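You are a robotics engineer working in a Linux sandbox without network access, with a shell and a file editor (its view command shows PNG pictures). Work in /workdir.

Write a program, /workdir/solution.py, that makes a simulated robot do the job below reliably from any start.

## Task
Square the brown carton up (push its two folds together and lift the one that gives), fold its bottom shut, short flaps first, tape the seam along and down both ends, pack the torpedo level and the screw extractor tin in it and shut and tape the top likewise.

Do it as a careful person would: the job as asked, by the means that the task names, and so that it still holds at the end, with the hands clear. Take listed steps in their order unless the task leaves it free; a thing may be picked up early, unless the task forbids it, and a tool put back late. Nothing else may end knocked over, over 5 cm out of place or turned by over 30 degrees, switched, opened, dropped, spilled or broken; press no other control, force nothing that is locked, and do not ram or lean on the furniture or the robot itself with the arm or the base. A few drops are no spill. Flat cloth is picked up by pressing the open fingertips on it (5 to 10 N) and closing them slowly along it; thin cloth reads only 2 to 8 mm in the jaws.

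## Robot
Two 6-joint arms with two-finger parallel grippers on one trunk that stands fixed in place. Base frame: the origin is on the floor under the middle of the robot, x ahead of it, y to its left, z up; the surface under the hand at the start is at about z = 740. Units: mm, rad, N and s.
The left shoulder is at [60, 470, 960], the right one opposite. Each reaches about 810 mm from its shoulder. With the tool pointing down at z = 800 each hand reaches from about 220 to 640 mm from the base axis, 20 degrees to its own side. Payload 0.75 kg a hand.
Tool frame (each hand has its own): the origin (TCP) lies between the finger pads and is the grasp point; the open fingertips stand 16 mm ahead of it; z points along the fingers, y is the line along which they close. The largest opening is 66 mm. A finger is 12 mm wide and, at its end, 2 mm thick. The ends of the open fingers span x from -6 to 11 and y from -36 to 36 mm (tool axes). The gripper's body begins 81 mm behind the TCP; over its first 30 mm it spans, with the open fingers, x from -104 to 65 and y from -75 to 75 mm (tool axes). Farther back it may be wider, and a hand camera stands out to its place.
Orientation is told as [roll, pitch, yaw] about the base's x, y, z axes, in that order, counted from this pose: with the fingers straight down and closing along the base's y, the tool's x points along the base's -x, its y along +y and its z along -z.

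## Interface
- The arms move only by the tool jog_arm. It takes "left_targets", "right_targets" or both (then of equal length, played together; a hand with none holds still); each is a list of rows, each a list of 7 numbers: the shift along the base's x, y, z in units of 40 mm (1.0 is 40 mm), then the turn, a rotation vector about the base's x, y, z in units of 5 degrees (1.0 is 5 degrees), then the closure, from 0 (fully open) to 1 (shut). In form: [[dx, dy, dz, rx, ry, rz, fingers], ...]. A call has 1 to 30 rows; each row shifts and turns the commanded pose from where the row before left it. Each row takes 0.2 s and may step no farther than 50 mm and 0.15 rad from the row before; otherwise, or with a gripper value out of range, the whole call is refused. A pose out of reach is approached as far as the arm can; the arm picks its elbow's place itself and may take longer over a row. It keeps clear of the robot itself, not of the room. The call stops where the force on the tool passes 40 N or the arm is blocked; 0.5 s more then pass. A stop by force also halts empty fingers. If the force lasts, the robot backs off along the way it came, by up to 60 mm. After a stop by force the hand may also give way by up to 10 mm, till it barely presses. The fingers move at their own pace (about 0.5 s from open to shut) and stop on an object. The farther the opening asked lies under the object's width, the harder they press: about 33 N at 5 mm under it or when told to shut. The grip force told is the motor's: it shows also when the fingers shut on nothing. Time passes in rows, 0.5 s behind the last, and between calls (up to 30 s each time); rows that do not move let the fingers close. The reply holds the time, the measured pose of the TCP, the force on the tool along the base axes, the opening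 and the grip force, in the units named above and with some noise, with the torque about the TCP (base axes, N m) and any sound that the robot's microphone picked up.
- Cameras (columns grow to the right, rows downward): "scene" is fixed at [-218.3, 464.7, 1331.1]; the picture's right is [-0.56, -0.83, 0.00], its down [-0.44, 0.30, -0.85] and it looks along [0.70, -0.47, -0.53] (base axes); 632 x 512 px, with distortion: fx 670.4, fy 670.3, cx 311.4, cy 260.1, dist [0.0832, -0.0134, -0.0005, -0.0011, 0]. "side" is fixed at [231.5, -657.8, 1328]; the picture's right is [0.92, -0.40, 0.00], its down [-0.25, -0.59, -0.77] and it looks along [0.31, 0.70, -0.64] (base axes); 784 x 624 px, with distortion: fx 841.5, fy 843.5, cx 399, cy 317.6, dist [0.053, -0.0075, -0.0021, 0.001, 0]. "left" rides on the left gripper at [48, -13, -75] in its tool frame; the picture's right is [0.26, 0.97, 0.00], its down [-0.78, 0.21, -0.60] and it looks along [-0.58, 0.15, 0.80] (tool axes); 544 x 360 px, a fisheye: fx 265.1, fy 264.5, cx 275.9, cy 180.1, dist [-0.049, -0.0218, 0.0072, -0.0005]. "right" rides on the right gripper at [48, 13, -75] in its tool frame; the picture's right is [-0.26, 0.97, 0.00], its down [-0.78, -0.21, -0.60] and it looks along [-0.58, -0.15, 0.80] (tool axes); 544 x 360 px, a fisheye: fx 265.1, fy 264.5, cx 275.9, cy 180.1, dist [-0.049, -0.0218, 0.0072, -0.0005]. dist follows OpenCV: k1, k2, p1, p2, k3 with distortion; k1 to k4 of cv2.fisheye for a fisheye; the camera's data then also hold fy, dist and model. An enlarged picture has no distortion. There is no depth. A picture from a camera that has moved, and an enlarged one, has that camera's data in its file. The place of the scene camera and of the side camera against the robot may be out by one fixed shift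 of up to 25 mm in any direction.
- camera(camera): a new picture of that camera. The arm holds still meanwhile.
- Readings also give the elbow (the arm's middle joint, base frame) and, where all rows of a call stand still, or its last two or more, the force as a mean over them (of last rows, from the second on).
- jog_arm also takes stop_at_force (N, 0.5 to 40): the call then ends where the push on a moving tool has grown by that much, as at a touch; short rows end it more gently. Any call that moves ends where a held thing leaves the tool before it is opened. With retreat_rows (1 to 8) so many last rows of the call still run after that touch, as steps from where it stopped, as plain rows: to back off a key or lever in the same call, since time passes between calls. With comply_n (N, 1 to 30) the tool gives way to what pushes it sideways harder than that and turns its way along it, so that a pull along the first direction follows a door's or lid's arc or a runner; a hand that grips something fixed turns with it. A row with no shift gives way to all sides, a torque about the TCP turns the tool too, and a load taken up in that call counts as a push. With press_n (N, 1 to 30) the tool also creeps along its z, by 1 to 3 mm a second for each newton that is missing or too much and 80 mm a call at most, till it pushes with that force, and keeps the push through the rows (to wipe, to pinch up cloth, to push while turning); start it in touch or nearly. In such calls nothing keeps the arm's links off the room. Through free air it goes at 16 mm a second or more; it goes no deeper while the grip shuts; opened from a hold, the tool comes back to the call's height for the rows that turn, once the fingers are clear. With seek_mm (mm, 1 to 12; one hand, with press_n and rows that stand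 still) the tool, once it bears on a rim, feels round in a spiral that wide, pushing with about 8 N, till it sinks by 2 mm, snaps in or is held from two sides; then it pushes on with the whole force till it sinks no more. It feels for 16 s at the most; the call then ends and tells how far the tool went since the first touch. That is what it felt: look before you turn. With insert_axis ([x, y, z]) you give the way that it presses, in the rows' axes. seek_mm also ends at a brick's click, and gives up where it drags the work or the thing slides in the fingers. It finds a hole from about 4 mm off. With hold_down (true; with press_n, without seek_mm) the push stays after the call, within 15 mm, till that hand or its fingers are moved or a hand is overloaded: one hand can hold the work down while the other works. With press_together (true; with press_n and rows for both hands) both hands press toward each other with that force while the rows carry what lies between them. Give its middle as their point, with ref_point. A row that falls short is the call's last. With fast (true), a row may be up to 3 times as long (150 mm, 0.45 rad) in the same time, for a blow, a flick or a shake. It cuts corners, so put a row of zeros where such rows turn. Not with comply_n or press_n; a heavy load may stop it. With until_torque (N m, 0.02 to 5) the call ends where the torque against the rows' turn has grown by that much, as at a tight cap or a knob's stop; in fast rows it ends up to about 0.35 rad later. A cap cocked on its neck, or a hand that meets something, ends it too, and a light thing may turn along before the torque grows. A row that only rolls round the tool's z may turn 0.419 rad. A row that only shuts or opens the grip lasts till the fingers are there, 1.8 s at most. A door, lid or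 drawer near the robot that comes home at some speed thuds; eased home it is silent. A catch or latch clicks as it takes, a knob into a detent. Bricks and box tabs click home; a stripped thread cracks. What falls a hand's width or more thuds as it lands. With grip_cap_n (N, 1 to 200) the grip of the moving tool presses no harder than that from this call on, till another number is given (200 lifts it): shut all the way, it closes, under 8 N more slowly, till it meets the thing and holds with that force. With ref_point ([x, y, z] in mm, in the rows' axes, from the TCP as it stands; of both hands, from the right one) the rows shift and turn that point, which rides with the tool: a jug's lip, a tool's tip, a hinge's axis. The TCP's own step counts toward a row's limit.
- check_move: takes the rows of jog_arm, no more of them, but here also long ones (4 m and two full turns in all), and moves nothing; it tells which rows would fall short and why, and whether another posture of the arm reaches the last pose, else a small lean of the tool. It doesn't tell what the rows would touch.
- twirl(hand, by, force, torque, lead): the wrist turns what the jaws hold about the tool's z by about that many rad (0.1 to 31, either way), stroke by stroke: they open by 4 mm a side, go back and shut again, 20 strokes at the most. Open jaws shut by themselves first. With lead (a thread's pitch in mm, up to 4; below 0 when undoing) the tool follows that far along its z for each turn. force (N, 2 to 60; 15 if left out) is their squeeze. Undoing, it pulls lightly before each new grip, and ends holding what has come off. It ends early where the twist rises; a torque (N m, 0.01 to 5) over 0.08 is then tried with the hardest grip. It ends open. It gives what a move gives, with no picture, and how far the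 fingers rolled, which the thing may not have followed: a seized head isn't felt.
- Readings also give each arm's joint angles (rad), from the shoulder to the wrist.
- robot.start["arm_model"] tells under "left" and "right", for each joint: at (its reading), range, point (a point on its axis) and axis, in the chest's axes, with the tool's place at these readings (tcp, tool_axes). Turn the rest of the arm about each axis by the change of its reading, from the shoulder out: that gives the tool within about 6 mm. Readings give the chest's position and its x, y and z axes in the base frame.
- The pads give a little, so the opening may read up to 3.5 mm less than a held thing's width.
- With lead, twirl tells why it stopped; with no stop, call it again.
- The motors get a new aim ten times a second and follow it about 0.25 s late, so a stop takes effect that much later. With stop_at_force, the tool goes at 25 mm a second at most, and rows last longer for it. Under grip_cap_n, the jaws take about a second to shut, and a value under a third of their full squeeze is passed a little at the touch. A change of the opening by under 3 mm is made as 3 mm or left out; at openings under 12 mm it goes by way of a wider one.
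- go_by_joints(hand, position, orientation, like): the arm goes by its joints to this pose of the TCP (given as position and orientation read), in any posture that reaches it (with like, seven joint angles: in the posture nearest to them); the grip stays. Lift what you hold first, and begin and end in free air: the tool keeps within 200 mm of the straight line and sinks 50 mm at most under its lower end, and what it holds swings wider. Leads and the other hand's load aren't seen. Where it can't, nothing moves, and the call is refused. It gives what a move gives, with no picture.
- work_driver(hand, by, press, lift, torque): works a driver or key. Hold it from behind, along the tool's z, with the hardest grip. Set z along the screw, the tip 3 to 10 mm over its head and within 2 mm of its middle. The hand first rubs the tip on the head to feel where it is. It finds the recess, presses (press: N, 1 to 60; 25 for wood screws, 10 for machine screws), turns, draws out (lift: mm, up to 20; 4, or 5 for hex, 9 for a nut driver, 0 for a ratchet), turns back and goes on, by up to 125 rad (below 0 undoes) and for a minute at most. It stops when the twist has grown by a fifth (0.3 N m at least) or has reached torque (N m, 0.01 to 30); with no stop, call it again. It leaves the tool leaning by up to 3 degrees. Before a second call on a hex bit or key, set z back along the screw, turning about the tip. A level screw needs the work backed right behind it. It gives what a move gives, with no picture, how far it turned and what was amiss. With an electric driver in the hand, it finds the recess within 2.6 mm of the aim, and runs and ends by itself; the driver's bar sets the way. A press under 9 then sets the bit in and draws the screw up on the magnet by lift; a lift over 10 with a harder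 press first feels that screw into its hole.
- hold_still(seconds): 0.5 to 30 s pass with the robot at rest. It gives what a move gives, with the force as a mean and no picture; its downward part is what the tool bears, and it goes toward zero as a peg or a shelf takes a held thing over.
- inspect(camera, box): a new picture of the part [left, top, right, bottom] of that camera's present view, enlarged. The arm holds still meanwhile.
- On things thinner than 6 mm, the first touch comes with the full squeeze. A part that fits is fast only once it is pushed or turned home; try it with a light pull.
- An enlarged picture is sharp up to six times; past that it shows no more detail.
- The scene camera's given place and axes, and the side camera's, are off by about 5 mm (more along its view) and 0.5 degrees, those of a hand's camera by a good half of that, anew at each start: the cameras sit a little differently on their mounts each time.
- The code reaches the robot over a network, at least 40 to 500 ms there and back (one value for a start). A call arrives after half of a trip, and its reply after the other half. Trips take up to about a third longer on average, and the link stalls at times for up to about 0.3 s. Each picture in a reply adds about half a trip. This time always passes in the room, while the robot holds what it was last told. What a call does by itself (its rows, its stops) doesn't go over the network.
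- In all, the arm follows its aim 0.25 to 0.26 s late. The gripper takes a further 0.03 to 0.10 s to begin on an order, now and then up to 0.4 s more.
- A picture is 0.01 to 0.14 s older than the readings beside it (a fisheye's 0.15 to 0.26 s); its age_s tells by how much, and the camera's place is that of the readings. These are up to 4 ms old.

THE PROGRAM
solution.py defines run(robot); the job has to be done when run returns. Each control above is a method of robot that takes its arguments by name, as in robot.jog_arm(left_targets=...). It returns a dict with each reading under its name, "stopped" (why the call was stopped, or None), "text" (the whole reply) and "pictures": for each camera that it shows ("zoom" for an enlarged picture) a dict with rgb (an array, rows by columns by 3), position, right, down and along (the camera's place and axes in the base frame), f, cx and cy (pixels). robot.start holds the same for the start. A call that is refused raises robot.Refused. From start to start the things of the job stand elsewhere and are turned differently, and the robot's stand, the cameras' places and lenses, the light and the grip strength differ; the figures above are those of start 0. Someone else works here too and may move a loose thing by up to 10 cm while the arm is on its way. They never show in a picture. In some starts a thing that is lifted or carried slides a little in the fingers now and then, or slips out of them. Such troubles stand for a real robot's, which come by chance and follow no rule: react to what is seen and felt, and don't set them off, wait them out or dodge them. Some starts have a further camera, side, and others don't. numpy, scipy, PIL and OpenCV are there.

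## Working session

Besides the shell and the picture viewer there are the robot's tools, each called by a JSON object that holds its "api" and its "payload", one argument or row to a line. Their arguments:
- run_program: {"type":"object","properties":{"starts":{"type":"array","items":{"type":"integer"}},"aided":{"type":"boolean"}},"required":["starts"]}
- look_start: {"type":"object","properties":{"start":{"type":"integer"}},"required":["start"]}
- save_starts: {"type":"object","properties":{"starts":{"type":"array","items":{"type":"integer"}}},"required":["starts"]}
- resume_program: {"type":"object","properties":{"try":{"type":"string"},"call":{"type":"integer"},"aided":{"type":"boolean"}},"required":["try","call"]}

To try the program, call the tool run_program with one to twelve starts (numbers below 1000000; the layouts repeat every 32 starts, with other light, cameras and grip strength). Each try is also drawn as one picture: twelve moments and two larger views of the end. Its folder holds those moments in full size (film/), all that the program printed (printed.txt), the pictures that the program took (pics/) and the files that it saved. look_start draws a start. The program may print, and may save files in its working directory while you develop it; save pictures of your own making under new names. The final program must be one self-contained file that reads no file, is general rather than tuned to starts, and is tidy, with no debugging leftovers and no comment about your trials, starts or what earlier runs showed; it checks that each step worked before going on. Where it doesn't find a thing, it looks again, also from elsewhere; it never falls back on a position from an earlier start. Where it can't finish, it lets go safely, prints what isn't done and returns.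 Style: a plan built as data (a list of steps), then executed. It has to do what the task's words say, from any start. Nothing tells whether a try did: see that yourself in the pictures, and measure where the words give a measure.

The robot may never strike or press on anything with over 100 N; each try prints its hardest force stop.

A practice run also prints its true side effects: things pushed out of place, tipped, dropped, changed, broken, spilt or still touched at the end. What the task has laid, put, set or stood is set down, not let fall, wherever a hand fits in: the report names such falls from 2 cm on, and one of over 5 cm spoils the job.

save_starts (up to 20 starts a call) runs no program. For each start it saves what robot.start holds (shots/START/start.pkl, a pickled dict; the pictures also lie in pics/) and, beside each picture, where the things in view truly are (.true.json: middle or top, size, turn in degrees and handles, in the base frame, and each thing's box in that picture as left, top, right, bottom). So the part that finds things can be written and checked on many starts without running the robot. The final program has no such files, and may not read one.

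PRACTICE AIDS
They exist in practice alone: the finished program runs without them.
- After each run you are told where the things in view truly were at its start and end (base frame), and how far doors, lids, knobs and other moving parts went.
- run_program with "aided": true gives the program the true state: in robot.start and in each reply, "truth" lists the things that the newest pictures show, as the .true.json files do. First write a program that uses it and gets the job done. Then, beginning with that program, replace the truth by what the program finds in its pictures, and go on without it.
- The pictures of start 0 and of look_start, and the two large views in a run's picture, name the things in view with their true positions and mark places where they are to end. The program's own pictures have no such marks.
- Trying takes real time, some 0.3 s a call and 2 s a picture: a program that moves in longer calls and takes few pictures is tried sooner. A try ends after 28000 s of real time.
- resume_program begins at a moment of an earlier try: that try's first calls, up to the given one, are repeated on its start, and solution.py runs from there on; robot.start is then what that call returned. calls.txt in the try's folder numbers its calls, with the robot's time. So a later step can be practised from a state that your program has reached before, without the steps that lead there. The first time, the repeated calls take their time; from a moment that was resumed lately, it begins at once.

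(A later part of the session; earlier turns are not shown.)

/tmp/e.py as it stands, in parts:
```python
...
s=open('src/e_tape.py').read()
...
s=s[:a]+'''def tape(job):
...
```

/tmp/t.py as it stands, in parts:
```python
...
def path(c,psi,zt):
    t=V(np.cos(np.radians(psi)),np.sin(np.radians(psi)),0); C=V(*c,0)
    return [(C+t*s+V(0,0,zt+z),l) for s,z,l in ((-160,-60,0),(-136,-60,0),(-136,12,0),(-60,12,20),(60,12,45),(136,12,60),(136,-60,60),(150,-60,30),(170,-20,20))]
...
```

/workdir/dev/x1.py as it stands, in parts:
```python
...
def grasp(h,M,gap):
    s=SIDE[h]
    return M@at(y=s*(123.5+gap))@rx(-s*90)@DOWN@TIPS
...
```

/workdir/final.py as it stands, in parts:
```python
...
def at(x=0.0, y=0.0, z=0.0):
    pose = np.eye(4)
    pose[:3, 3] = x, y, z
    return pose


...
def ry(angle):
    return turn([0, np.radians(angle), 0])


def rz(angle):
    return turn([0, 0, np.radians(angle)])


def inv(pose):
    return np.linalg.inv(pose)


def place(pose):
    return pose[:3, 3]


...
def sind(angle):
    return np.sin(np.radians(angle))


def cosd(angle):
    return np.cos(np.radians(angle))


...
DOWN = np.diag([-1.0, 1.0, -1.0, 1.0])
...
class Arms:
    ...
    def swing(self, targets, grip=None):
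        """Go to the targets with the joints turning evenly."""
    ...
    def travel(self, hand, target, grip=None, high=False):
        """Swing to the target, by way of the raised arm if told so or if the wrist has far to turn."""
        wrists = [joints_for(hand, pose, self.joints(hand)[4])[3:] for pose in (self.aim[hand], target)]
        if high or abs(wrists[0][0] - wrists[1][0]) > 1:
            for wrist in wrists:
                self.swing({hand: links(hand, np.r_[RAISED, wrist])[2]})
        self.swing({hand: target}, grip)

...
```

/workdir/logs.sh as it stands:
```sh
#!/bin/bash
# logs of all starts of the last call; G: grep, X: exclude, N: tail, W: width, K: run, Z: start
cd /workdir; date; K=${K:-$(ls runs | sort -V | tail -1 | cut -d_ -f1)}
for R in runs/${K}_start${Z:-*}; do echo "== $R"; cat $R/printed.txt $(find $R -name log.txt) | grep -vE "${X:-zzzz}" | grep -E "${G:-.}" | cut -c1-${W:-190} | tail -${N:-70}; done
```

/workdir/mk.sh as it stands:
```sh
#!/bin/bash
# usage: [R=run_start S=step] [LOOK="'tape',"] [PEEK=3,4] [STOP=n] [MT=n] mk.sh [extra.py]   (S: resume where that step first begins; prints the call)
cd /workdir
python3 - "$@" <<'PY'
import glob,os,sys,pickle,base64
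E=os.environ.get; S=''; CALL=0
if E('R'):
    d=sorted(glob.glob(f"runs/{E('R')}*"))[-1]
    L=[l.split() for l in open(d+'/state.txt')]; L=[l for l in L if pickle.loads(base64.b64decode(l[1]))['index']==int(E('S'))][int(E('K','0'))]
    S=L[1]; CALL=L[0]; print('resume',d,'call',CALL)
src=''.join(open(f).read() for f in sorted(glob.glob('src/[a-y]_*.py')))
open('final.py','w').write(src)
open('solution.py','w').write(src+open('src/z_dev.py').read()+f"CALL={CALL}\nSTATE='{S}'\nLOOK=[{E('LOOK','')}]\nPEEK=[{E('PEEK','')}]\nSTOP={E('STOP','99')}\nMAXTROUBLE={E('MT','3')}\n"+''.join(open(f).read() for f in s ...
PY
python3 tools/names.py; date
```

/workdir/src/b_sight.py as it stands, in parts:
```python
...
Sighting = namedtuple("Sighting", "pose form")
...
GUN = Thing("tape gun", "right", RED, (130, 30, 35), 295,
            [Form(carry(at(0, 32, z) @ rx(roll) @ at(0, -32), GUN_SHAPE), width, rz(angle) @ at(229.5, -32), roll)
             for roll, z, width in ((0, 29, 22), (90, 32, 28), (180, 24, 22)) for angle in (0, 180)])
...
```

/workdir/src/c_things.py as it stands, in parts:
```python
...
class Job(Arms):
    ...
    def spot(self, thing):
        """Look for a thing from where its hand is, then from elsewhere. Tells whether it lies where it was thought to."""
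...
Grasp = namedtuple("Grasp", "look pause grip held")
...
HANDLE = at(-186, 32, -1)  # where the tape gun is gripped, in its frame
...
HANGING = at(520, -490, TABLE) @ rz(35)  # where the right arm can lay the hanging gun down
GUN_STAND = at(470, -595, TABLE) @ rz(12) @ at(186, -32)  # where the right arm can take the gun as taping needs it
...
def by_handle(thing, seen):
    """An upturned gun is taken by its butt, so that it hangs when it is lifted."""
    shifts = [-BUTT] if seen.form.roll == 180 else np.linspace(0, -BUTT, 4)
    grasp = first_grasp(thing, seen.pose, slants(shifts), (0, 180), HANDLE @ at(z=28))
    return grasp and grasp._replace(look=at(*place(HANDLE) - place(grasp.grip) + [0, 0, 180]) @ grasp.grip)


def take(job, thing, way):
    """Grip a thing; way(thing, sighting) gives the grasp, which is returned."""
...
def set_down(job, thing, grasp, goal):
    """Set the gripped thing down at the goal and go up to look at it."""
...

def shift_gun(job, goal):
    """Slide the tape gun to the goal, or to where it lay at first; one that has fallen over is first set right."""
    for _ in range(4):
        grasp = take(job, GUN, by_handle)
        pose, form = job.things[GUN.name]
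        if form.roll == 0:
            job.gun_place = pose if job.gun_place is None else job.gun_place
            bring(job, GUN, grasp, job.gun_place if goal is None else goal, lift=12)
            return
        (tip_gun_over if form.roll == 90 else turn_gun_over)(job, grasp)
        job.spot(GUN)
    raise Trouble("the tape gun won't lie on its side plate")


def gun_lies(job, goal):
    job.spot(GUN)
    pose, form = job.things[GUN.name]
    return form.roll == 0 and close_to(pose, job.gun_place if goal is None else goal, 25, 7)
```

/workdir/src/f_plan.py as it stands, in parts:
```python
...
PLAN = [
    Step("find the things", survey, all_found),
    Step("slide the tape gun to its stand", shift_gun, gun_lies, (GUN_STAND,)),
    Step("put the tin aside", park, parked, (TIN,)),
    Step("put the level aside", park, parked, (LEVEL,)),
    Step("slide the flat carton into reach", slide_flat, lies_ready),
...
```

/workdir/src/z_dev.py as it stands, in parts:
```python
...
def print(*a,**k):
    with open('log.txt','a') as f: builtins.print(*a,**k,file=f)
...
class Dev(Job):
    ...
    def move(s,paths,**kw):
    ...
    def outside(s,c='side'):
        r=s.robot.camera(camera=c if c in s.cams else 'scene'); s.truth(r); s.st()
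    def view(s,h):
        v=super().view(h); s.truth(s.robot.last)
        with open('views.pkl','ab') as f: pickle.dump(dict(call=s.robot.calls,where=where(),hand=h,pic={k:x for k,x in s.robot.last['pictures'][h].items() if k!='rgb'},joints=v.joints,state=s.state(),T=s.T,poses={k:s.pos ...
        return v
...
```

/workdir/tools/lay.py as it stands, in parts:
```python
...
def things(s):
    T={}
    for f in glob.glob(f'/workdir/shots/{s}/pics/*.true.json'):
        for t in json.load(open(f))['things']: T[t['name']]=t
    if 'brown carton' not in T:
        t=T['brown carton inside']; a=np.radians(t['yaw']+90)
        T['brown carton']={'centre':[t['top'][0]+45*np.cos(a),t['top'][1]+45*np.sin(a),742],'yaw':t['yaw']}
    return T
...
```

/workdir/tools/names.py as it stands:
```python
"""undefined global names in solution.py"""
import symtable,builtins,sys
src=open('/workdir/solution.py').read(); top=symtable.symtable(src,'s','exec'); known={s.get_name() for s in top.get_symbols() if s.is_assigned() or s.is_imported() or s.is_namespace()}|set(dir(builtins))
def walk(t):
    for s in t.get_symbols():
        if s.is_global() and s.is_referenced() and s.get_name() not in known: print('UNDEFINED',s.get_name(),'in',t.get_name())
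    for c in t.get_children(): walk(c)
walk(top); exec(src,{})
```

```bash
cd /workdir && grep -v '^   true' runs/081_start27/log.txt | head -44 | cut -c1-180
```

```text
STEP 10 take the tape gun for the bottom t=415/0
m  #254 | r(342 -564 1010) e(-38 -4 -30)(-3 -3 -2) F(15 -3 3) w66
  find e gun (645 -607) 22 w22 ['0.86/107', '0.41/41', '0.18/24', '0.24/27', '0.36/40', '0.34/41'] err (-5 -1) -0.4 tilt 0
  GUN  ([502.0, -610.0, 769.0], 0, 23.0, [422.0, -663.0, 769.0])
m take:10 #257 | r(457 -651 918) e(-4 -3 -1) F(-12 6 0) w66
  find e gun (649 -608) 22 w22 ['0.74/55', '1.00/26', '0.25/19', '0.54/14', '0.25/25', '0.93/26'] err (-3 -3) -1.0 tilt 0
m take:15 #259 | r(400 -668 818) e(0 4 1) F(3 -1 6) w66
m take:16 #260 | r(401 -672 816) e(1 0 -1) F(-10 6 2) w66
  again e gun (-2 -1 0) 0.72/70 err (-5 -4) -0.8 tilt 0
m take:20 #262 | r(399 -672 768) e(-1 0 1) F(3 -2 5) w52
m take:23 #263 | r(398 -672 767) e(-1 0 -1) F(3 -3 7) w22
m turn_gun_over:4 #264 | r(400 -674 859) e(2 -2 -8) F(1 1 -12) w22
m turn_gun_over:5 #265 | r(505 -465 1040) e(3 -2 3) F(-18 -2 -12) w22
m turn_gun_over:6 #266 | r(499 -464 1045) e(-3 -1 8) F(-12 0 -7) w22
m turn_gun_over:7 #268 | r(290 -609 769) e(0 3 1) F(5 1 9) w22
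m turn_gun_over:8/set_down:3 #269 | r(290 -612 765) e(0 0 0) F(-7 8 11) w22
m turn_gun_over:8/set_down:4/release:4 #270 | r(291 -612 765) e(0 -1 0) F(4 -2 0) w48 TEXT heard: thud
m turn_gun_over:8/set_down:6 #271 | r(292 -613 892) e(1 0 -3) F(-1 -1 -9) w48
m turn_gun_over:8/set_down:7 #272 | r(350 -569 919) e(1 1 0) F(-10 2 -2) w66
  GUN flipped None
  find e gun None ['0.00/0', '0.00/0', '0.00/0', '0.00/0', '0.00/0', '0.00/0'] found False in view False
m  #276 | r(352 -569 1039) e(2 0 -1) F(1 -1 -9) w66
m  #277 | r(342 -542 1041) e(2 -2 1) F(-13 2 -8) w66
  find e gun None ['0.13/6', '0.00/0', '0.14/5', '0.03/3', '0.01/1', '0.00/0'] found False in view False
m  #279 | r(359 -401 1038) e(-1 -1 -2) F(-12 -3 -6) w66
  find e gun None ['0.00/0', '0.17/9', '0.00/0', '0.18/10', '0.00/0', '0.07/5'] found False in view False
m  #281 | r(422 -639 1041) e(2 1 1) F(-17 6 -7) w66
  find e gun None ['0.41/20', '0.17/15', '0.46/16', '0.22/11', '0.24/14', '0.00/0'] found False in view False
m  #283 | r(299 -659 1041) e(-1 1 1) F(14 -6 4) w66
  find e gun None ['0.19/13', '0.01/1', '0.14/5', '0.02/2', '0.04/2', '0.00/0'] found False in view False
m  #285 | r(329 -302 1039) e(-1 -2 -1) F(-11 -7 -6) w66
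  find e gun None ['0.00/0', '0.16/9', '0.00/0', '0.15/8', '0.10/6', '0.02/1'] found False in view False
TROUBLE the tape gun is nowhere to be seen
Trouble in the step 'take the tape gun for the bottom': the tape gun is nowhere to be seen
m let_go:10 #288 | l(302 -53 982) e(-1 3 -4) F(5 -14 -2) w66 | r(339 -301 1082) e(0 1 0) F(-13 -6 -7) w66
m let_go:14 #289 | l(304 -55 1021) e(2 -2 1) F(0 1 -8) w66
m let_go:19 #290 | l(380 331 1055) e(0 1 15) F(10 -6 2) w66
m let_go:19 #291 | r(377 -330 1037) e(-3 0 -3) F(12 6 6) w66
STEP 8 turn the carton to tape its bottom t=488/83
m swivel:2/stands_at:1 #292 | l(273 -45 1023) e(-5 5 -8) F(-2 8 0) w66 | r(523 -150 1028) e(2 -4 -3) F(-22 -12 -8) w66
  see swivel:2/stands_at:1 (379 -95 62 -3 88 92 90 85) share 0.70 [0.67 0.79] n 122
m stands_at:1 #295 | l(269 -38 1024) e(0 -2 -7) F(6 -23 6) w66 | r(507 -139 1031) e(1 2 0) F(-10 -6 -5) w66
  see stands_at:1 (379 -95 63 -2 88 94 87 84) share 0.75 [0.78 0.7 ] n 126
STEP 9 fold the bottom's long flaps t=494/91
```

```bash
cd /workdir && cat > /tmp/x.py <<'E'
def gst(job,tag=''):
    job.outside('scene'); g=job.T.get('tape gun')
    if not g: job.outside(); g=job.T.get('tape gun')
    if not g: job.view('right'); g=job.T.get('tape gun')
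    d=g and (np.array(g['centre'])-g['handles'][0])@HANGING[:3,:3]
    print('  GUN',tag,g and (g['centre'],g['tilt'],g['yaw'],g['handles'][0],'lean %.0f'%np.degrees(np.arctan2(d[0],-d[2]))))
def turn_gun_over(job, grasp):
    upright = rz(180 + 180 * (grasp.grip[1, 1] < 0)) @ DOWN
    arc = [HANGING @ at(-258 * cosd(angle), 32, 28 * cosd(angle) + 262 * sind(angle)) @ upright for angle in range(90, -1, -10)]
    job.move({"right": at(z=100) @ job.aim["right"]}, step=15)
    job.move({"right": at(*place(arc[0]) - place(job.aim["right"]) + [0, 0, 35]) @ job.aim["right"]}, step=15); gst(job,'up')
    job.swing({"right": at(z=35) @ arc[0]}); gst(job,'turned')
    for p in (-20,0,20,0,-30):
        job.move({'right':HANGING@at(0,32,297)@ry(p)@upright}); gst(job,'pitch %d'%p)
    for z in (275,268,262):
        job.move({'right':HANGING@at(0,32,z)@ry(-30)@upright},step=6,touch=True); gst(job,z)
    for a in (80,70,60):
        job.move({'right':HANGING@at(-258 * cosd(a), 32, 28 * cosd(a) + 262 * sind(a))@ry(-30)@upright},step=10,touch=True); gst(job,a)
    raise Halt
def test(job):
    job.things[GUN.name]=Sighting(GUN_STAND,GUN.forms[0])
    job.travel('right',at(380,-560,1040)@ry(20)@DOWN,grip={'right':0})
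    job.spot(GUN); gst(job)
    g=take(job,GUN,lambda t,s: by_handle(t,Sighting(s.pose,GUN.forms[4]))); turn_gun_over(job,g)
PLAN[10]=PLAN[10]._replace(do=test)
E
MT=0 R=077_start27 S=10 K=1 ./mk.sh /tmp/x.py
```

```text
resume runs/077_start27 call 253
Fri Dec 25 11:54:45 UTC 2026
```

{"api": "resume_program", "payload": {
  "try": "077_start27",
  "call": 253,
  "aided": true
}}

```text
start 27: the program ran to its end; ended at 462 s after 37 calls; force stops 0; side effects: pa carton back bottom is still touched; pa carton front bottom is still touched; pa gun is still touched; picture: runs/082_start27/film.png
truly, at the start (base frame, mm): brown carton middle [420.0, -65.0, 742.0], turned -90.0 degrees; torpedo level middle [617.0, 55.0, 759.0], turned 100.0 degrees; brown carton inside top [375.0, -65.0, 828.0], turned -90.0 degrees; screw extractor tin middle [599.0, 206.0, 755.0], turned 18.0 degrees; brown carton left bottom flap middle [330.0, -30.0, 749.0], turned to 0.0 degrees (shut 90.0, open 0.0); brown carton front bottom flap middle [326.0, -65.0, 742.0], turned to 0.0 degrees (shut 90.0, open 0.0); brown carton left wall middle [420.0, -30.0, 749.0], turned to 2.0 degrees (shut 90.0, open 0.0); brown carton back bottom flap middle [326.0, -235.0, 752.0], turned to 0.0 degrees (shut 90.0, open 0.0); brown carton right bottom flap middle [330.0, -270.0, 745.0], turned to -0.0 degrees (shut 90.0, open 0.0); brown carton back wall middle [420.0, -235.0, 752.0], turned to 178.0 degrees (shut 90.0, open 0.0); brown carton left top flap middle [510.0, -30.0, 749.0], turned to 0.0 degrees (shut 90.0, open 0.0); brown carton right wall middle [420.0, -270.0, 745.0], turned to 2.0 degrees (shut 90.0, open 0.0); brown carton front top flap middle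 [514.0, -65.0, 742.0], turned to 0.0 degrees (shut 90.0, open 0.0); brown carton back top flap middle [514.0, -235.0, 752.0], turned to 0.0 degrees (shut 90.0, open 0.0); brown carton right top flap middle [510.0, -270.0, 745.0], turned to -0.0 degrees (shut 90.0, open 0.0)
truly, at the end (base frame, mm): brown carton middle [349.0, -180.0, 876.0], turned -25.0 degrees; brown carton inside top [386.0, -101.0, 921.0], turned -25.0 degrees; screw extractor tin middle [540.0, 340.0, 755.0], turned 1.0 degrees; brown carton left bottom flap middle [313.0, -66.0, 923.0], turned to 90.0 degrees (shut 90.0, open 0.0); brown carton left wall middle [274.0, -48.0, 876.0], turned to 91.2 degrees (shut 90.0, open 0.0); brown carton back bottom flap middle [401.0, -60.0, 927.0], turned to 90.3 degrees (shut 90.0, open 0.0); brown carton front bottom flap middle [367.0, -141.0, 927.0], turned to 90.3 degrees (shut 90.0, open 0.0); brown carton back wall middle [419.0, -21.0, 876.0], turned to 88.8 degrees (shut 90.0, open 0.0); brown carton right bottom flap middle [455.0, -135.0, 923.0], turned to 90.1 degrees (shut 90.0, open 0.0); red tape gun middle [459.0, -516.0, 878.0], turned 35.0 degrees; brown carton left top flap middle [274.0, -48.0, 786.0], turned to 0.0 degrees (shut 90.0, open 0.0); brown carton back top flap middle [418.0, -22.0, 783.0], turned to 2.2 degrees (shut 90.0, open 0.0); brown carton front top flap middle [349.0, -180.0, 783.0], turned to -0.3 degrees (shut 90.0, open 0.0); brown carton right wall middle [494.0, -152.0, 876.0], turned to 91.2 degrees (shut 90.0, open 0.0); brown carton right top flap middle [494.0, -152.0, 787.0], turned to -0.0 degrees (shut 90.0, open 0.0)
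truly, parts that move: brown carton left bottom flap turns from 90 (shut) to 0 (open) degrees: 0 at the start, 0 to 90 on the way, 90 at the end; brown carton front bottom flap turns from 90 (shut) to 0 (open) degrees: 0 at the start, 0 to 90.3 on the way, 90.3 at the end; brown carton left wall turns from 90 (shut) to 0 (open) degrees: 2 at the start, 2 to 91.2 on the way, 91.2 at the end; brown carton back bottom flap turns from 90 (shut) to 0 (open) degrees: 0 at the start, 0 to 90.3 on the way, 90.3 at the end; brown carton right bottom flap turns from 90 (shut) to 0 (open) degrees: -0 at the start, -0 to 90.1 on the way, 90.1 at the end; brown carton back wall turns from 90 (shut) to 0 (open) degrees: 178 at the start, 88.8 to 178 on the way, 88.8 at the end; brown carton left top flap turns from 90 (shut) to 0 (open) degrees: 0 at the start, 0 to 0 on the way, 0 at the end; brown carton right wall turns from 90 (shut) to 0 (open) degrees: 2 at the start, 2 to 91.2 on the way, 91.2 at the end
```

```bash
cd /workdir && X='^   true' N=32 W=200 ./logs.sh
```

```text
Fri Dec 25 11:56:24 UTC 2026
== runs/082_start27
  again e gun (-2 -1 0) 0.68/67 err (-5 -4) -0.9 tilt 0
m take:20 #262 | r(399 -672 768) e(-1 1 1) F(2 -2 5) w52
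m take:23 #263 | r(398 -671 767) e(-1 0 -1) F(-1 -1 6) w22
m turn_gun_over:3 #264 | r(399 -673 860) e(1 -2 -8) F(0 2 -12) w22
m turn_gun_over:4 #265 | r(504 -465 1039) e(3 -1 2) F(-19 -2 -11) w22
  GUN up ([526.0, -438.0, 913.0], 82, 18.0, [521.0, -458.0, 1006.0], 'lean 10')
m turn_gun_over:5 #267 | r(500 -465 1044) e(-2 -1 7) F(-7 0 -5) w22
  GUN turned ([497.0, -484.0, 913.0], 88, -177.0, [491.0, -470.0, 1007.0], 'lean -2')
m turn_gun_over:7 #269 | r(504 -465 1021) e(3 -2 -16) F(18 -1 0) w22
  GUN pitch -20 ([539.0, -458.0, 893.0], 108, 39.0, [506.0, -463.0, 983.0], 'lean 18')
m turn_gun_over:7 #271 | r(502 -461 1044) e(0 3 7) F(-18 -1 -11) w22
  GUN pitch 0 ([510.0, -477.0, 914.0], 92, 30.0, [496.0, -465.0, 1007.0], 'lean 3')
m turn_gun_over:7 #273 | r(504 -462 1037) e(2 2 0) F(-22 -4 -13) w22
  GUN pitch 20 ([487.0, -496.0, 910.0], 80, -143.0, [490.0, -471.0, 1002.0], 'lean -10')
m turn_gun_over:7 #275 | r(500 -467 1030) e(-1 -3 -7) F(23 2 0) w22
  GUN pitch 0 ([516.0, -474.0, 897.0], 99, 40.0, [495.0, -469.0, 990.0], 'lean 9')
m turn_gun_over:7 #277 | r(500 -465 1036) e(-1 -1 -1) F(17 -2 -1) w22
  GUN pitch -30 ([540.0, -457.0, 910.0], 110, 37.0, [504.0, -462.0, 998.0], 'lean 20')
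m turn_gun_over:9 #279 | r(501 -463 1019) e(-1 0 4) F(1 -1 1) w22
  GUN 275 ([543.0, -455.0, 894.0], 111, 35.0, [506.0, -460.0, 981.0], 'lean 21')
m turn_gun_over:9 #281 | r(501 -462 1015) e(-1 1 7) F(3 -1 5) w22
  GUN 268 ([543.0, -453.0, 889.0], 111, 35.0, [505.0, -459.0, 976.0], 'lean 22')
m turn_gun_over:9 #283 | r(501 -462 1012) e(0 2 10) F(4 -1 7) w22
  GUN 262 ([547.0, -450.0, 887.0], 113, 36.0, [507.0, -457.0, 973.0], 'lean 23')
m turn_gun_over:11 #285 | r(466 -488 1009) e(1 1 6) F(14 -2 -2) w22
  GUN 80 ([515.0, -475.0, 886.0], 115, 37.0, [473.0, -484.0, 971.0], 'lean 25')
m turn_gun_over:11 #287 | r(429 -514 1008) e(0 1 12) F(14 -3 0) w22
  GUN 70 ([480.0, -501.0, 885.0], 116, 36.0, [436.0, -511.0, 969.0], 'lean 26')
m turn_gun_over:11 #289 | r(396 -537 994) e(0 1 13) F(12 -4 -2) w22
  GUN 60 ([459.0, -516.0, 878.0], 124, 35.0, [406.0, -532.0, 956.0], 'lean 34')
HALT
END t=462/61 troubles 0
```

```bash
cd /workdir && python3 - <<'E'
import sys,re; sys.path.insert(0,'tools'); from sub import sub
s=open('src/c_things.py').read()
a=s.index('def turn_gun_over'); b=s.index('def shift_gun')
s=s[:a]+'''def turn_gun_over(job, grasp):
    """Let the upturned gun hang from the fingers, swing its roller out to the other side and lay it down there."""
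    def hand(angle, pitch):
        return GUN_STAND @ at(-255 * cosd(angle), 32, 28 + 255 * sind(angle)) @ ry(-pitch) @ rz(180 * (grasp.grip[1, 1] > 0)) @ DOWN

    job.move({"right": at(z=100) @ job.aim["right"]}, step=15)
    job.move({"right": at(*[450, -550, 1040] - place(job.aim["right"])) @ job.aim["right"]}, step=15)
    job.swing({"right": at(z=70) @ hand(50, 0)})
    job.move({"right": [at(z=30) @ hand(65, 35), *(hand(angle, 35) for angle in range(60, 0, -10))]}, step=12)
    set_down(job, GUN, Grasp(HANDLE @ at(z=180) @ DOWN, None, None, inv(GUN_STAND) @ hand(0, 30)), GUN_STAND)


'''+s[b:]
s=re.sub(r'HANGING = .*\n','',s)
open('src/c_things.py','w').write(s)
E
cat > /tmp/x.py <<'E'
def gst(job,tag=''):
    job.outside('scene'); g=job.T.get('tape gun')
    if not g: job.outside(); g=job.T.get('tape gun')
    if not g: job.view('right'); g=job.T.get('tape gun')
    print('  GUN',tag,g and (g['centre'],g['tilt'],g['yaw'],g['handles'][0]))
def test(job):
    job.things[GUN.name]=Sighting(GUN_STAND,GUN.forms[0])
    job.travel('right',at(380,-560,1040)@ry(20)@DOWN,grip={'right':0})
    job.spot(GUN); gst(job)
    if job.things[GUN.name].form.roll==0:
        g=take(job,GUN,lambda t,s: by_handle(t,Sighting(s.pose,GUN.forms[4]))); turn_gun_over(job,g); gst(job,'flipped'); job.spot(GUN)
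    shift_gun(job,GUN_STAND); gst(job,'end'); print(gun_lies(job,GUN_STAND))
    raise Halt
PLAN[10]=PLAN[10]._replace(do=test)
E
MT=0 R=077_start27 S=10 K=1 ./mk.sh /tmp/x.py
```

```text
resume runs/077_start27 call 253
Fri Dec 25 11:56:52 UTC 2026
```

{"api": "resume_program", "payload": {
  "try": "077_start27",
  "call": 253,
  "aided": true
}}

```text
start 27: the program ran to its end; ended at 522 s after 55 calls; force stops 0; side effects: pa carton back bottom is still touched; pa carton front bottom is still touched; picture: runs/083_start27/film.png
truly, at the start (base frame, mm): brown carton middle [420.0, -65.0, 742.0], turned -90.0 degrees; torpedo level middle [617.0, 55.0, 759.0], turned 100.0 degrees; brown carton inside top [375.0, -65.0, 828.0], turned -90.0 degrees; screw extractor tin middle [599.0, 206.0, 755.0], turned 18.0 degrees; brown carton left bottom flap middle [330.0, -30.0, 749.0], turned to 0.0 degrees (shut 90.0, open 0.0); brown carton front bottom flap middle [326.0, -65.0, 742.0], turned to 0.0 degrees (shut 90.0, open 0.0); brown carton left wall middle [420.0, -30.0, 749.0], turned to 2.0 degrees (shut 90.0, open 0.0); brown carton back bottom flap middle [326.0, -235.0, 752.0], turned to 0.0 degrees (shut 90.0, open 0.0); brown carton right bottom flap middle [330.0, -270.0, 745.0], turned to -0.0 degrees (shut 90.0, open 0.0); brown carton back wall middle [420.0, -235.0, 752.0], turned to 178.0 degrees (shut 90.0, open 0.0); brown carton left top flap middle [510.0, -30.0, 749.0], turned to 0.0 degrees (shut 90.0, open 0.0); brown carton right wall middle [420.0, -270.0, 745.0], turned to 2.0 degrees (shut 90.0, open 0.0); brown carton front top flap middle [514.0, -65.0, 742.0], turned to 0.0 degrees (shut 90.0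, open 0.0); brown carton back top flap middle [514.0, -235.0, 752.0], turned to 0.0 degrees (shut 90.0, open 0.0); brown carton right top flap middle [510.0, -270.0, 745.0], turned to -0.0 degrees (shut 90.0, open 0.0)
truly, at the end (base frame, mm): brown carton middle [349.0, -179.0, 876.0], turned -25.0 degrees; torpedo level middle [338.0, 337.0, 759.0], turned -180.0 degrees; brown carton inside top [386.0, -101.0, 921.0], turned -25.0 degrees; screw extractor tin middle [540.0, 340.0, 755.0], turned 1.0 degrees; brown carton left bottom flap middle [313.0, -66.0, 923.0], turned to 90.0 degrees (shut 90.0, open 0.0); brown carton left wall middle [274.0, -48.0, 876.0], turned to 91.3 degrees (shut 90.0, open 0.0); brown carton back bottom flap middle [401.0, -60.0, 927.0], turned to 90.3 degrees (shut 90.0, open 0.0); brown carton front bottom flap middle [367.0, -140.0, 927.0], turned to 90.3 degrees (shut 90.0, open 0.0); brown carton back wall middle [419.0, -21.0, 876.0], turned to 88.7 degrees (shut 90.0, open 0.0); brown carton left top flap middle [274.0, -48.0, 786.0], turned to 0.0 degrees (shut 90.0, open 0.0); red tape gun middle [514.0, -564.0, 769.0], turned 13.0 degrees; brown carton back top flap middle [419.0, -22.0, 783.0], turned to 2.2 degrees (shut 90.0, open 0.0); brown carton front top flap middle [349.0, -180.0, 783.0], turned to -0.4 degrees (shut 90.0, open 0.0); brown carton right wall middle [494.0, -152.0, 876.0], turned to 91.3 degrees (shut 90.0, open 0.0); brown carton right top flap middle [494.0, -152.0, 787.0], turned to -0.0 degrees (shut 90.0, open 0.0)
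truly, parts that move: brown carton left bottom flap turns from 90 (shut) to 0 (open) degrees: 0 at the start, 0 to 90 on the way, 90 at the end; brown carton front bottom flap turns from 90 (shut) to 0 (open) degrees: 0 at the start, 0 to 90.3 on the way, 90.3 at the end; brown carton left wall turns from 90 (shut) to 0 (open) degrees: 2 at the start, 2 to 91.3 on the way, 91.3 at the end; brown carton back bottom flap turns from 90 (shut) to 0 (open) degrees: 0 at the start, 0 to 90.3 on the way, 90.3 at the end; brown carton right bottom flap turns from 90 (shut) to 0 (open) degrees: -0 at the start, -0 to 90.1 on the way, 90.1 at the end; brown carton back wall turns from 90 (shut) to 0 (open) degrees: 178 at the start, 88.7 to 178 on the way, 88.7 at the end; brown carton left top flap turns from 90 (shut) to 0 (open) degrees: 0 at the start, 0 to 0 on the way, 0 at the end; brown carton right wall turns from 90 (shut) to 0 (open) degrees: 2 at the start, 2 to 91.3 on the way, 91.3 at the end
```

```bash
cd /workdir && X='^   true' N=52 W=170 ./logs.sh
```

```text
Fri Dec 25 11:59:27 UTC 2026
== runs/083_start27
  find e gun (646 -606) 22 w22 ['0.86/107', '0.41/41', '0.28/37', '0.24/27', '0.37/41', '0.33/40'] err (-5 -1) -0.4 tilt 0
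  GUN  ([502.0, -610.0, 769.0], 0, 23.0, [422.0, -663.0, 769.0])
m take:10 #257 | r(457 -651 918) e(-4 -4 -1) F(-12 6 0) w66
  find e gun (649 -608) 22 w22 ['0.74/55', '1.00/26', '0.26/20', '0.56/15', '0.25/25', '0.93/26'] err (-3 -3) -1.0 tilt 0
m take:15 #259 | r(398 -668 818) e(-1 4 1) F(2 -1 6) w66
m take:16 #260 | r(402 -672 816) e(2 0 -1) F(-10 6 2) w66
  again e gun (-1 -1 0) 0.72/69 err (-3 -5) -0.8 tilt 0
m take:20 #262 | r(399 -671 768) e(-1 1 1) F(2 -2 5) w52
m take:23 #263 | r(398 -672 767) e(-1 0 -1) F(-1 -1 6) w22
m turn_gun_over:5 #264 | r(399 -673 860) e(1 -1 -8) F(0 2 -12) w22
m turn_gun_over:6 #265 | r(455 -552 1044) e(5 -2 4) F(-14 1 -11) w22
m turn_gun_over:7 #267 | r(491 -591 1031) e(0 -1 -2)(1 3 0) F(-18 5 -12) w22
m turn_gun_over:8 #269 | r(401 -604 820) e(-5 4 7) F(2 0 4) w22
m turn_gun_over:9/set_down:3 #270 | r(412 -612 783) e(9 -2 18)(-1 -3 0) F(-18 8 32) w22
m turn_gun_over:9/set_down:4/release:4 #271 | r(405 -610 767) e(-7 1 -16) F(-4 2 5) w48
m turn_gun_over:9/set_down:6 #272 | r(387 -618 887) e(2 -4 -4) F(0 1 -8) w48
m turn_gun_over:9/set_down:7 #274 | r(468 -592 919) e(-2 3 0) F(-15 4 -2) w66
  GUN flipped ([538.0, -596.0, 767.0], 176, 13.0, [443.0, -600.0, 761.0])
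  find e gun (673 -584) 12 w22 ['0.27/22', '1.00/26', '0.22/18', '0.35/9', '0.48/48', '0.96/26'] err (-4 34) -0.1 tilt 176
m shift_gun:3/take:10 #277 | r(483 -592 919) e(-2 0 0) F(-14 3 0) w66
  find e gun (673 -583) 13 w22 ['0.23/18', '0.95/20', '0.19/14', '0.38/8', '0.47/46', '0.95/20'] err (-4 35) 0.1 tilt 176
m shift_gun:3/take:15 #279 | r(417 -606 820) e(0 2 3) F(4 -1 6) w66
m shift_gun:3/take:16 #280 | r(418 -608 817) e(1 0 0) F(3 0 5) w66
  again e gun (3 -2 -1) 0.48/50 err (-1 33) -0.5 tilt 176
m shift_gun:3/take:20 #282 | r(415 -609 766) e(-3 -1 -1) F(5 -1 6) w52
m shift_gun:3/take:23 #283 | r(414 -609 765) e(-1 0 -1) F(3 -2 7) w22
m shift_gun:9/turn_gun_over:5 #284 | r(415 -609 858) e(1 0 -7) F(0 0 -12) w22
m shift_gun:9/turn_gun_over:6 #285 | r(457 -553 1039) e(7 -3 -1) F(-9 2 -11) w22
m shift_gun:9/turn_gun_over:7 #286 | r(491 -590 1036) e(0 1 3)(1 4 0) F(-13 2 -7) w22
m shift_gun:9/turn_gun_over:8 #288 | r(402 -607 820) e(-4 2 8) F(1 -2 5) w22
m shift_gun:9/turn_gun_over:9/set_down:3 #289 | r(409 -610 776) e(6 0 11) F(-15 6 25) w22
m shift_gun:9/turn_gun_over:9/set_down:4/release:4 #290 | r(410 -610 776) e(1 0 0) F(0 -1 1) w48
m shift_gun:9/turn_gun_over:9/set_down:6 #291 | r(384 -614 889) e(-6 -1 -11) F(0 1 -9) w48
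m shift_gun:9/turn_gun_over:9/set_down:7 #293 | r(470 -595 916) e(0 0 -3) F(-10 3 0) w66
  find e gun (681 -583) 12 w22 ['0.78/62', '1.00/32', '0.17/15', '0.28/9', '0.27/31', '1.00/32'] err (-2 -3) -0.4 tilt 0
m shift_gun:3/take:10 #295 | r(493 -591 918) e(0 0 -1) F(-15 2 -1) w66
  find e gun (681 -584) 12 w22 ['0.71/54', '0.96/24', '0.19/15', '0.54/14', '0.23/23', '0.96/25'] err (-2 -3) -0.6 tilt 0
m shift_gun:3/take:15 #297 | r(490 -590 818) e(-3 1 1) F(4 -1 6) w66
m shift_gun:3/take:16 #298 | r(492 -591 816) e(-1 0 -1) F(-12 4 3) w66
  again e gun (3 -2 0) 0.80/49 err (1 -5) -1.0 tilt 0
m shift_gun:3/take:20 #300 | r(490 -591 767) e(-2 0 0) F(2 0 4) w52
m shift_gun:3/take:23 #301 | r(490 -591 766) e(0 0 -1) F(6 -1 8) w22
m shift_gun:7/bring:2 #302 | r(469 -595 770) e(-1 0 -9) F(16 -4 -10) w22
m shift_gun:7/bring:3/set_down:3 #303 | r(469 -595 767) e(-1 0 3) F(4 -2 -1) w22
m shift_gun:7/bring:3/set_down:4/release:4 #304 | r(470 -595 767) e(1 0 0) F(1 1 1) w48
m shift_gun:7/bring:3/set_down:6 #305 | r(476 -595 898) e(6 -1 1) F(-1 0 -8) w48
m shift_gun:7/bring:3/set_down:7 #306 | r(469 -596 919) e(-1 -1 0) F(0 0 -8) w66
  GUN end ([514.0, -564.0, 769.0], 0, 13.0, [427.0, -602.0, 769.0])
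  find e gun (659 -587) 12 w22 ['0.70/56', '1.00/26', '0.21/17', '0.27/7', '0.24/24', '1.00/26'] err (-2 -2) -0.5 tilt 0
True
HALT
END t=522/117 troubles 0
```

```bash
cd /workdir && ls && wc -l src/*.py && cat mk.sh && cat logs.sh
```

```text
__pycache__
dev
final.py
last.sh
logs.sh
mk.sh
old
pics
runs
shots
solution.py
src
start0
tools
view
  285 src/a_arms.py
  340 src/b_sight.py
  319 src/c_things.py
  269 src/d_carton.py
  177 src/e_tape.py
   88 src/f_plan.py
  142 src/z_dev.py
 1620 total
#!/bin/bash
# usage: [R=run_start S=step] [LOOK="'tape',"] [PEEK=3,4] [STOP=n] [MT=n] mk.sh [extra.py]   (S: resume where that step first begins; prints the call)
cd /workdir
python3 - "$@" <<'PY'
import glob,os,sys,pickle,base64
E=os.environ.get; S=''; CALL=0
if E('R'):
    d=sorted(glob.glob(f"runs/{E('R')}*"))[-1]
    L=[l.split() for l in open(d+'/state.txt')]; L=[l for l in L if pickle.loads(base64.b64decode(l[1]))['index']==int(E('S'))][int(E('K','0'))]
    S=L[1]; CALL=L[0]; print('resume',d,'call',CALL)
src=''.join(open(f).read() for f in sorted(glob.glob('src/[a-y]_*.py')))
open('final.py','w').write(src)
open('solution.py','w').write(src+open('src/z_dev.py').read()+f"CALL={CALL}\nSTATE='{S}'\nLOOK=[{E('LOOK','')}]\nPEEK=[{E('PEEK','')}]\nSTOP={E('STOP','99')}\nMAXTROUBLE={E('MT','3')}\n"+''.join(open(f).read() for f in sys.argv[1:]))
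PY
python3 tools/names.py; date
#!/bin/bash
# logs of all starts of the last call; G: grep, X: exclude, N: tail, W: width, K: run, Z: start
cd /workdir; date; K=${K:-$(ls runs | sort -V | tail -1 | cut -d_ -f1)}
for R in runs/${K}_start${Z:-*}; do echo "== $R"; cat $R/printed.txt $(find $R -name log.txt) | grep -vE "${X:-zzzz}" | grep -E "${G:-.}" | cut -c1-${W:-190} | tail -${N:-70}; done
```

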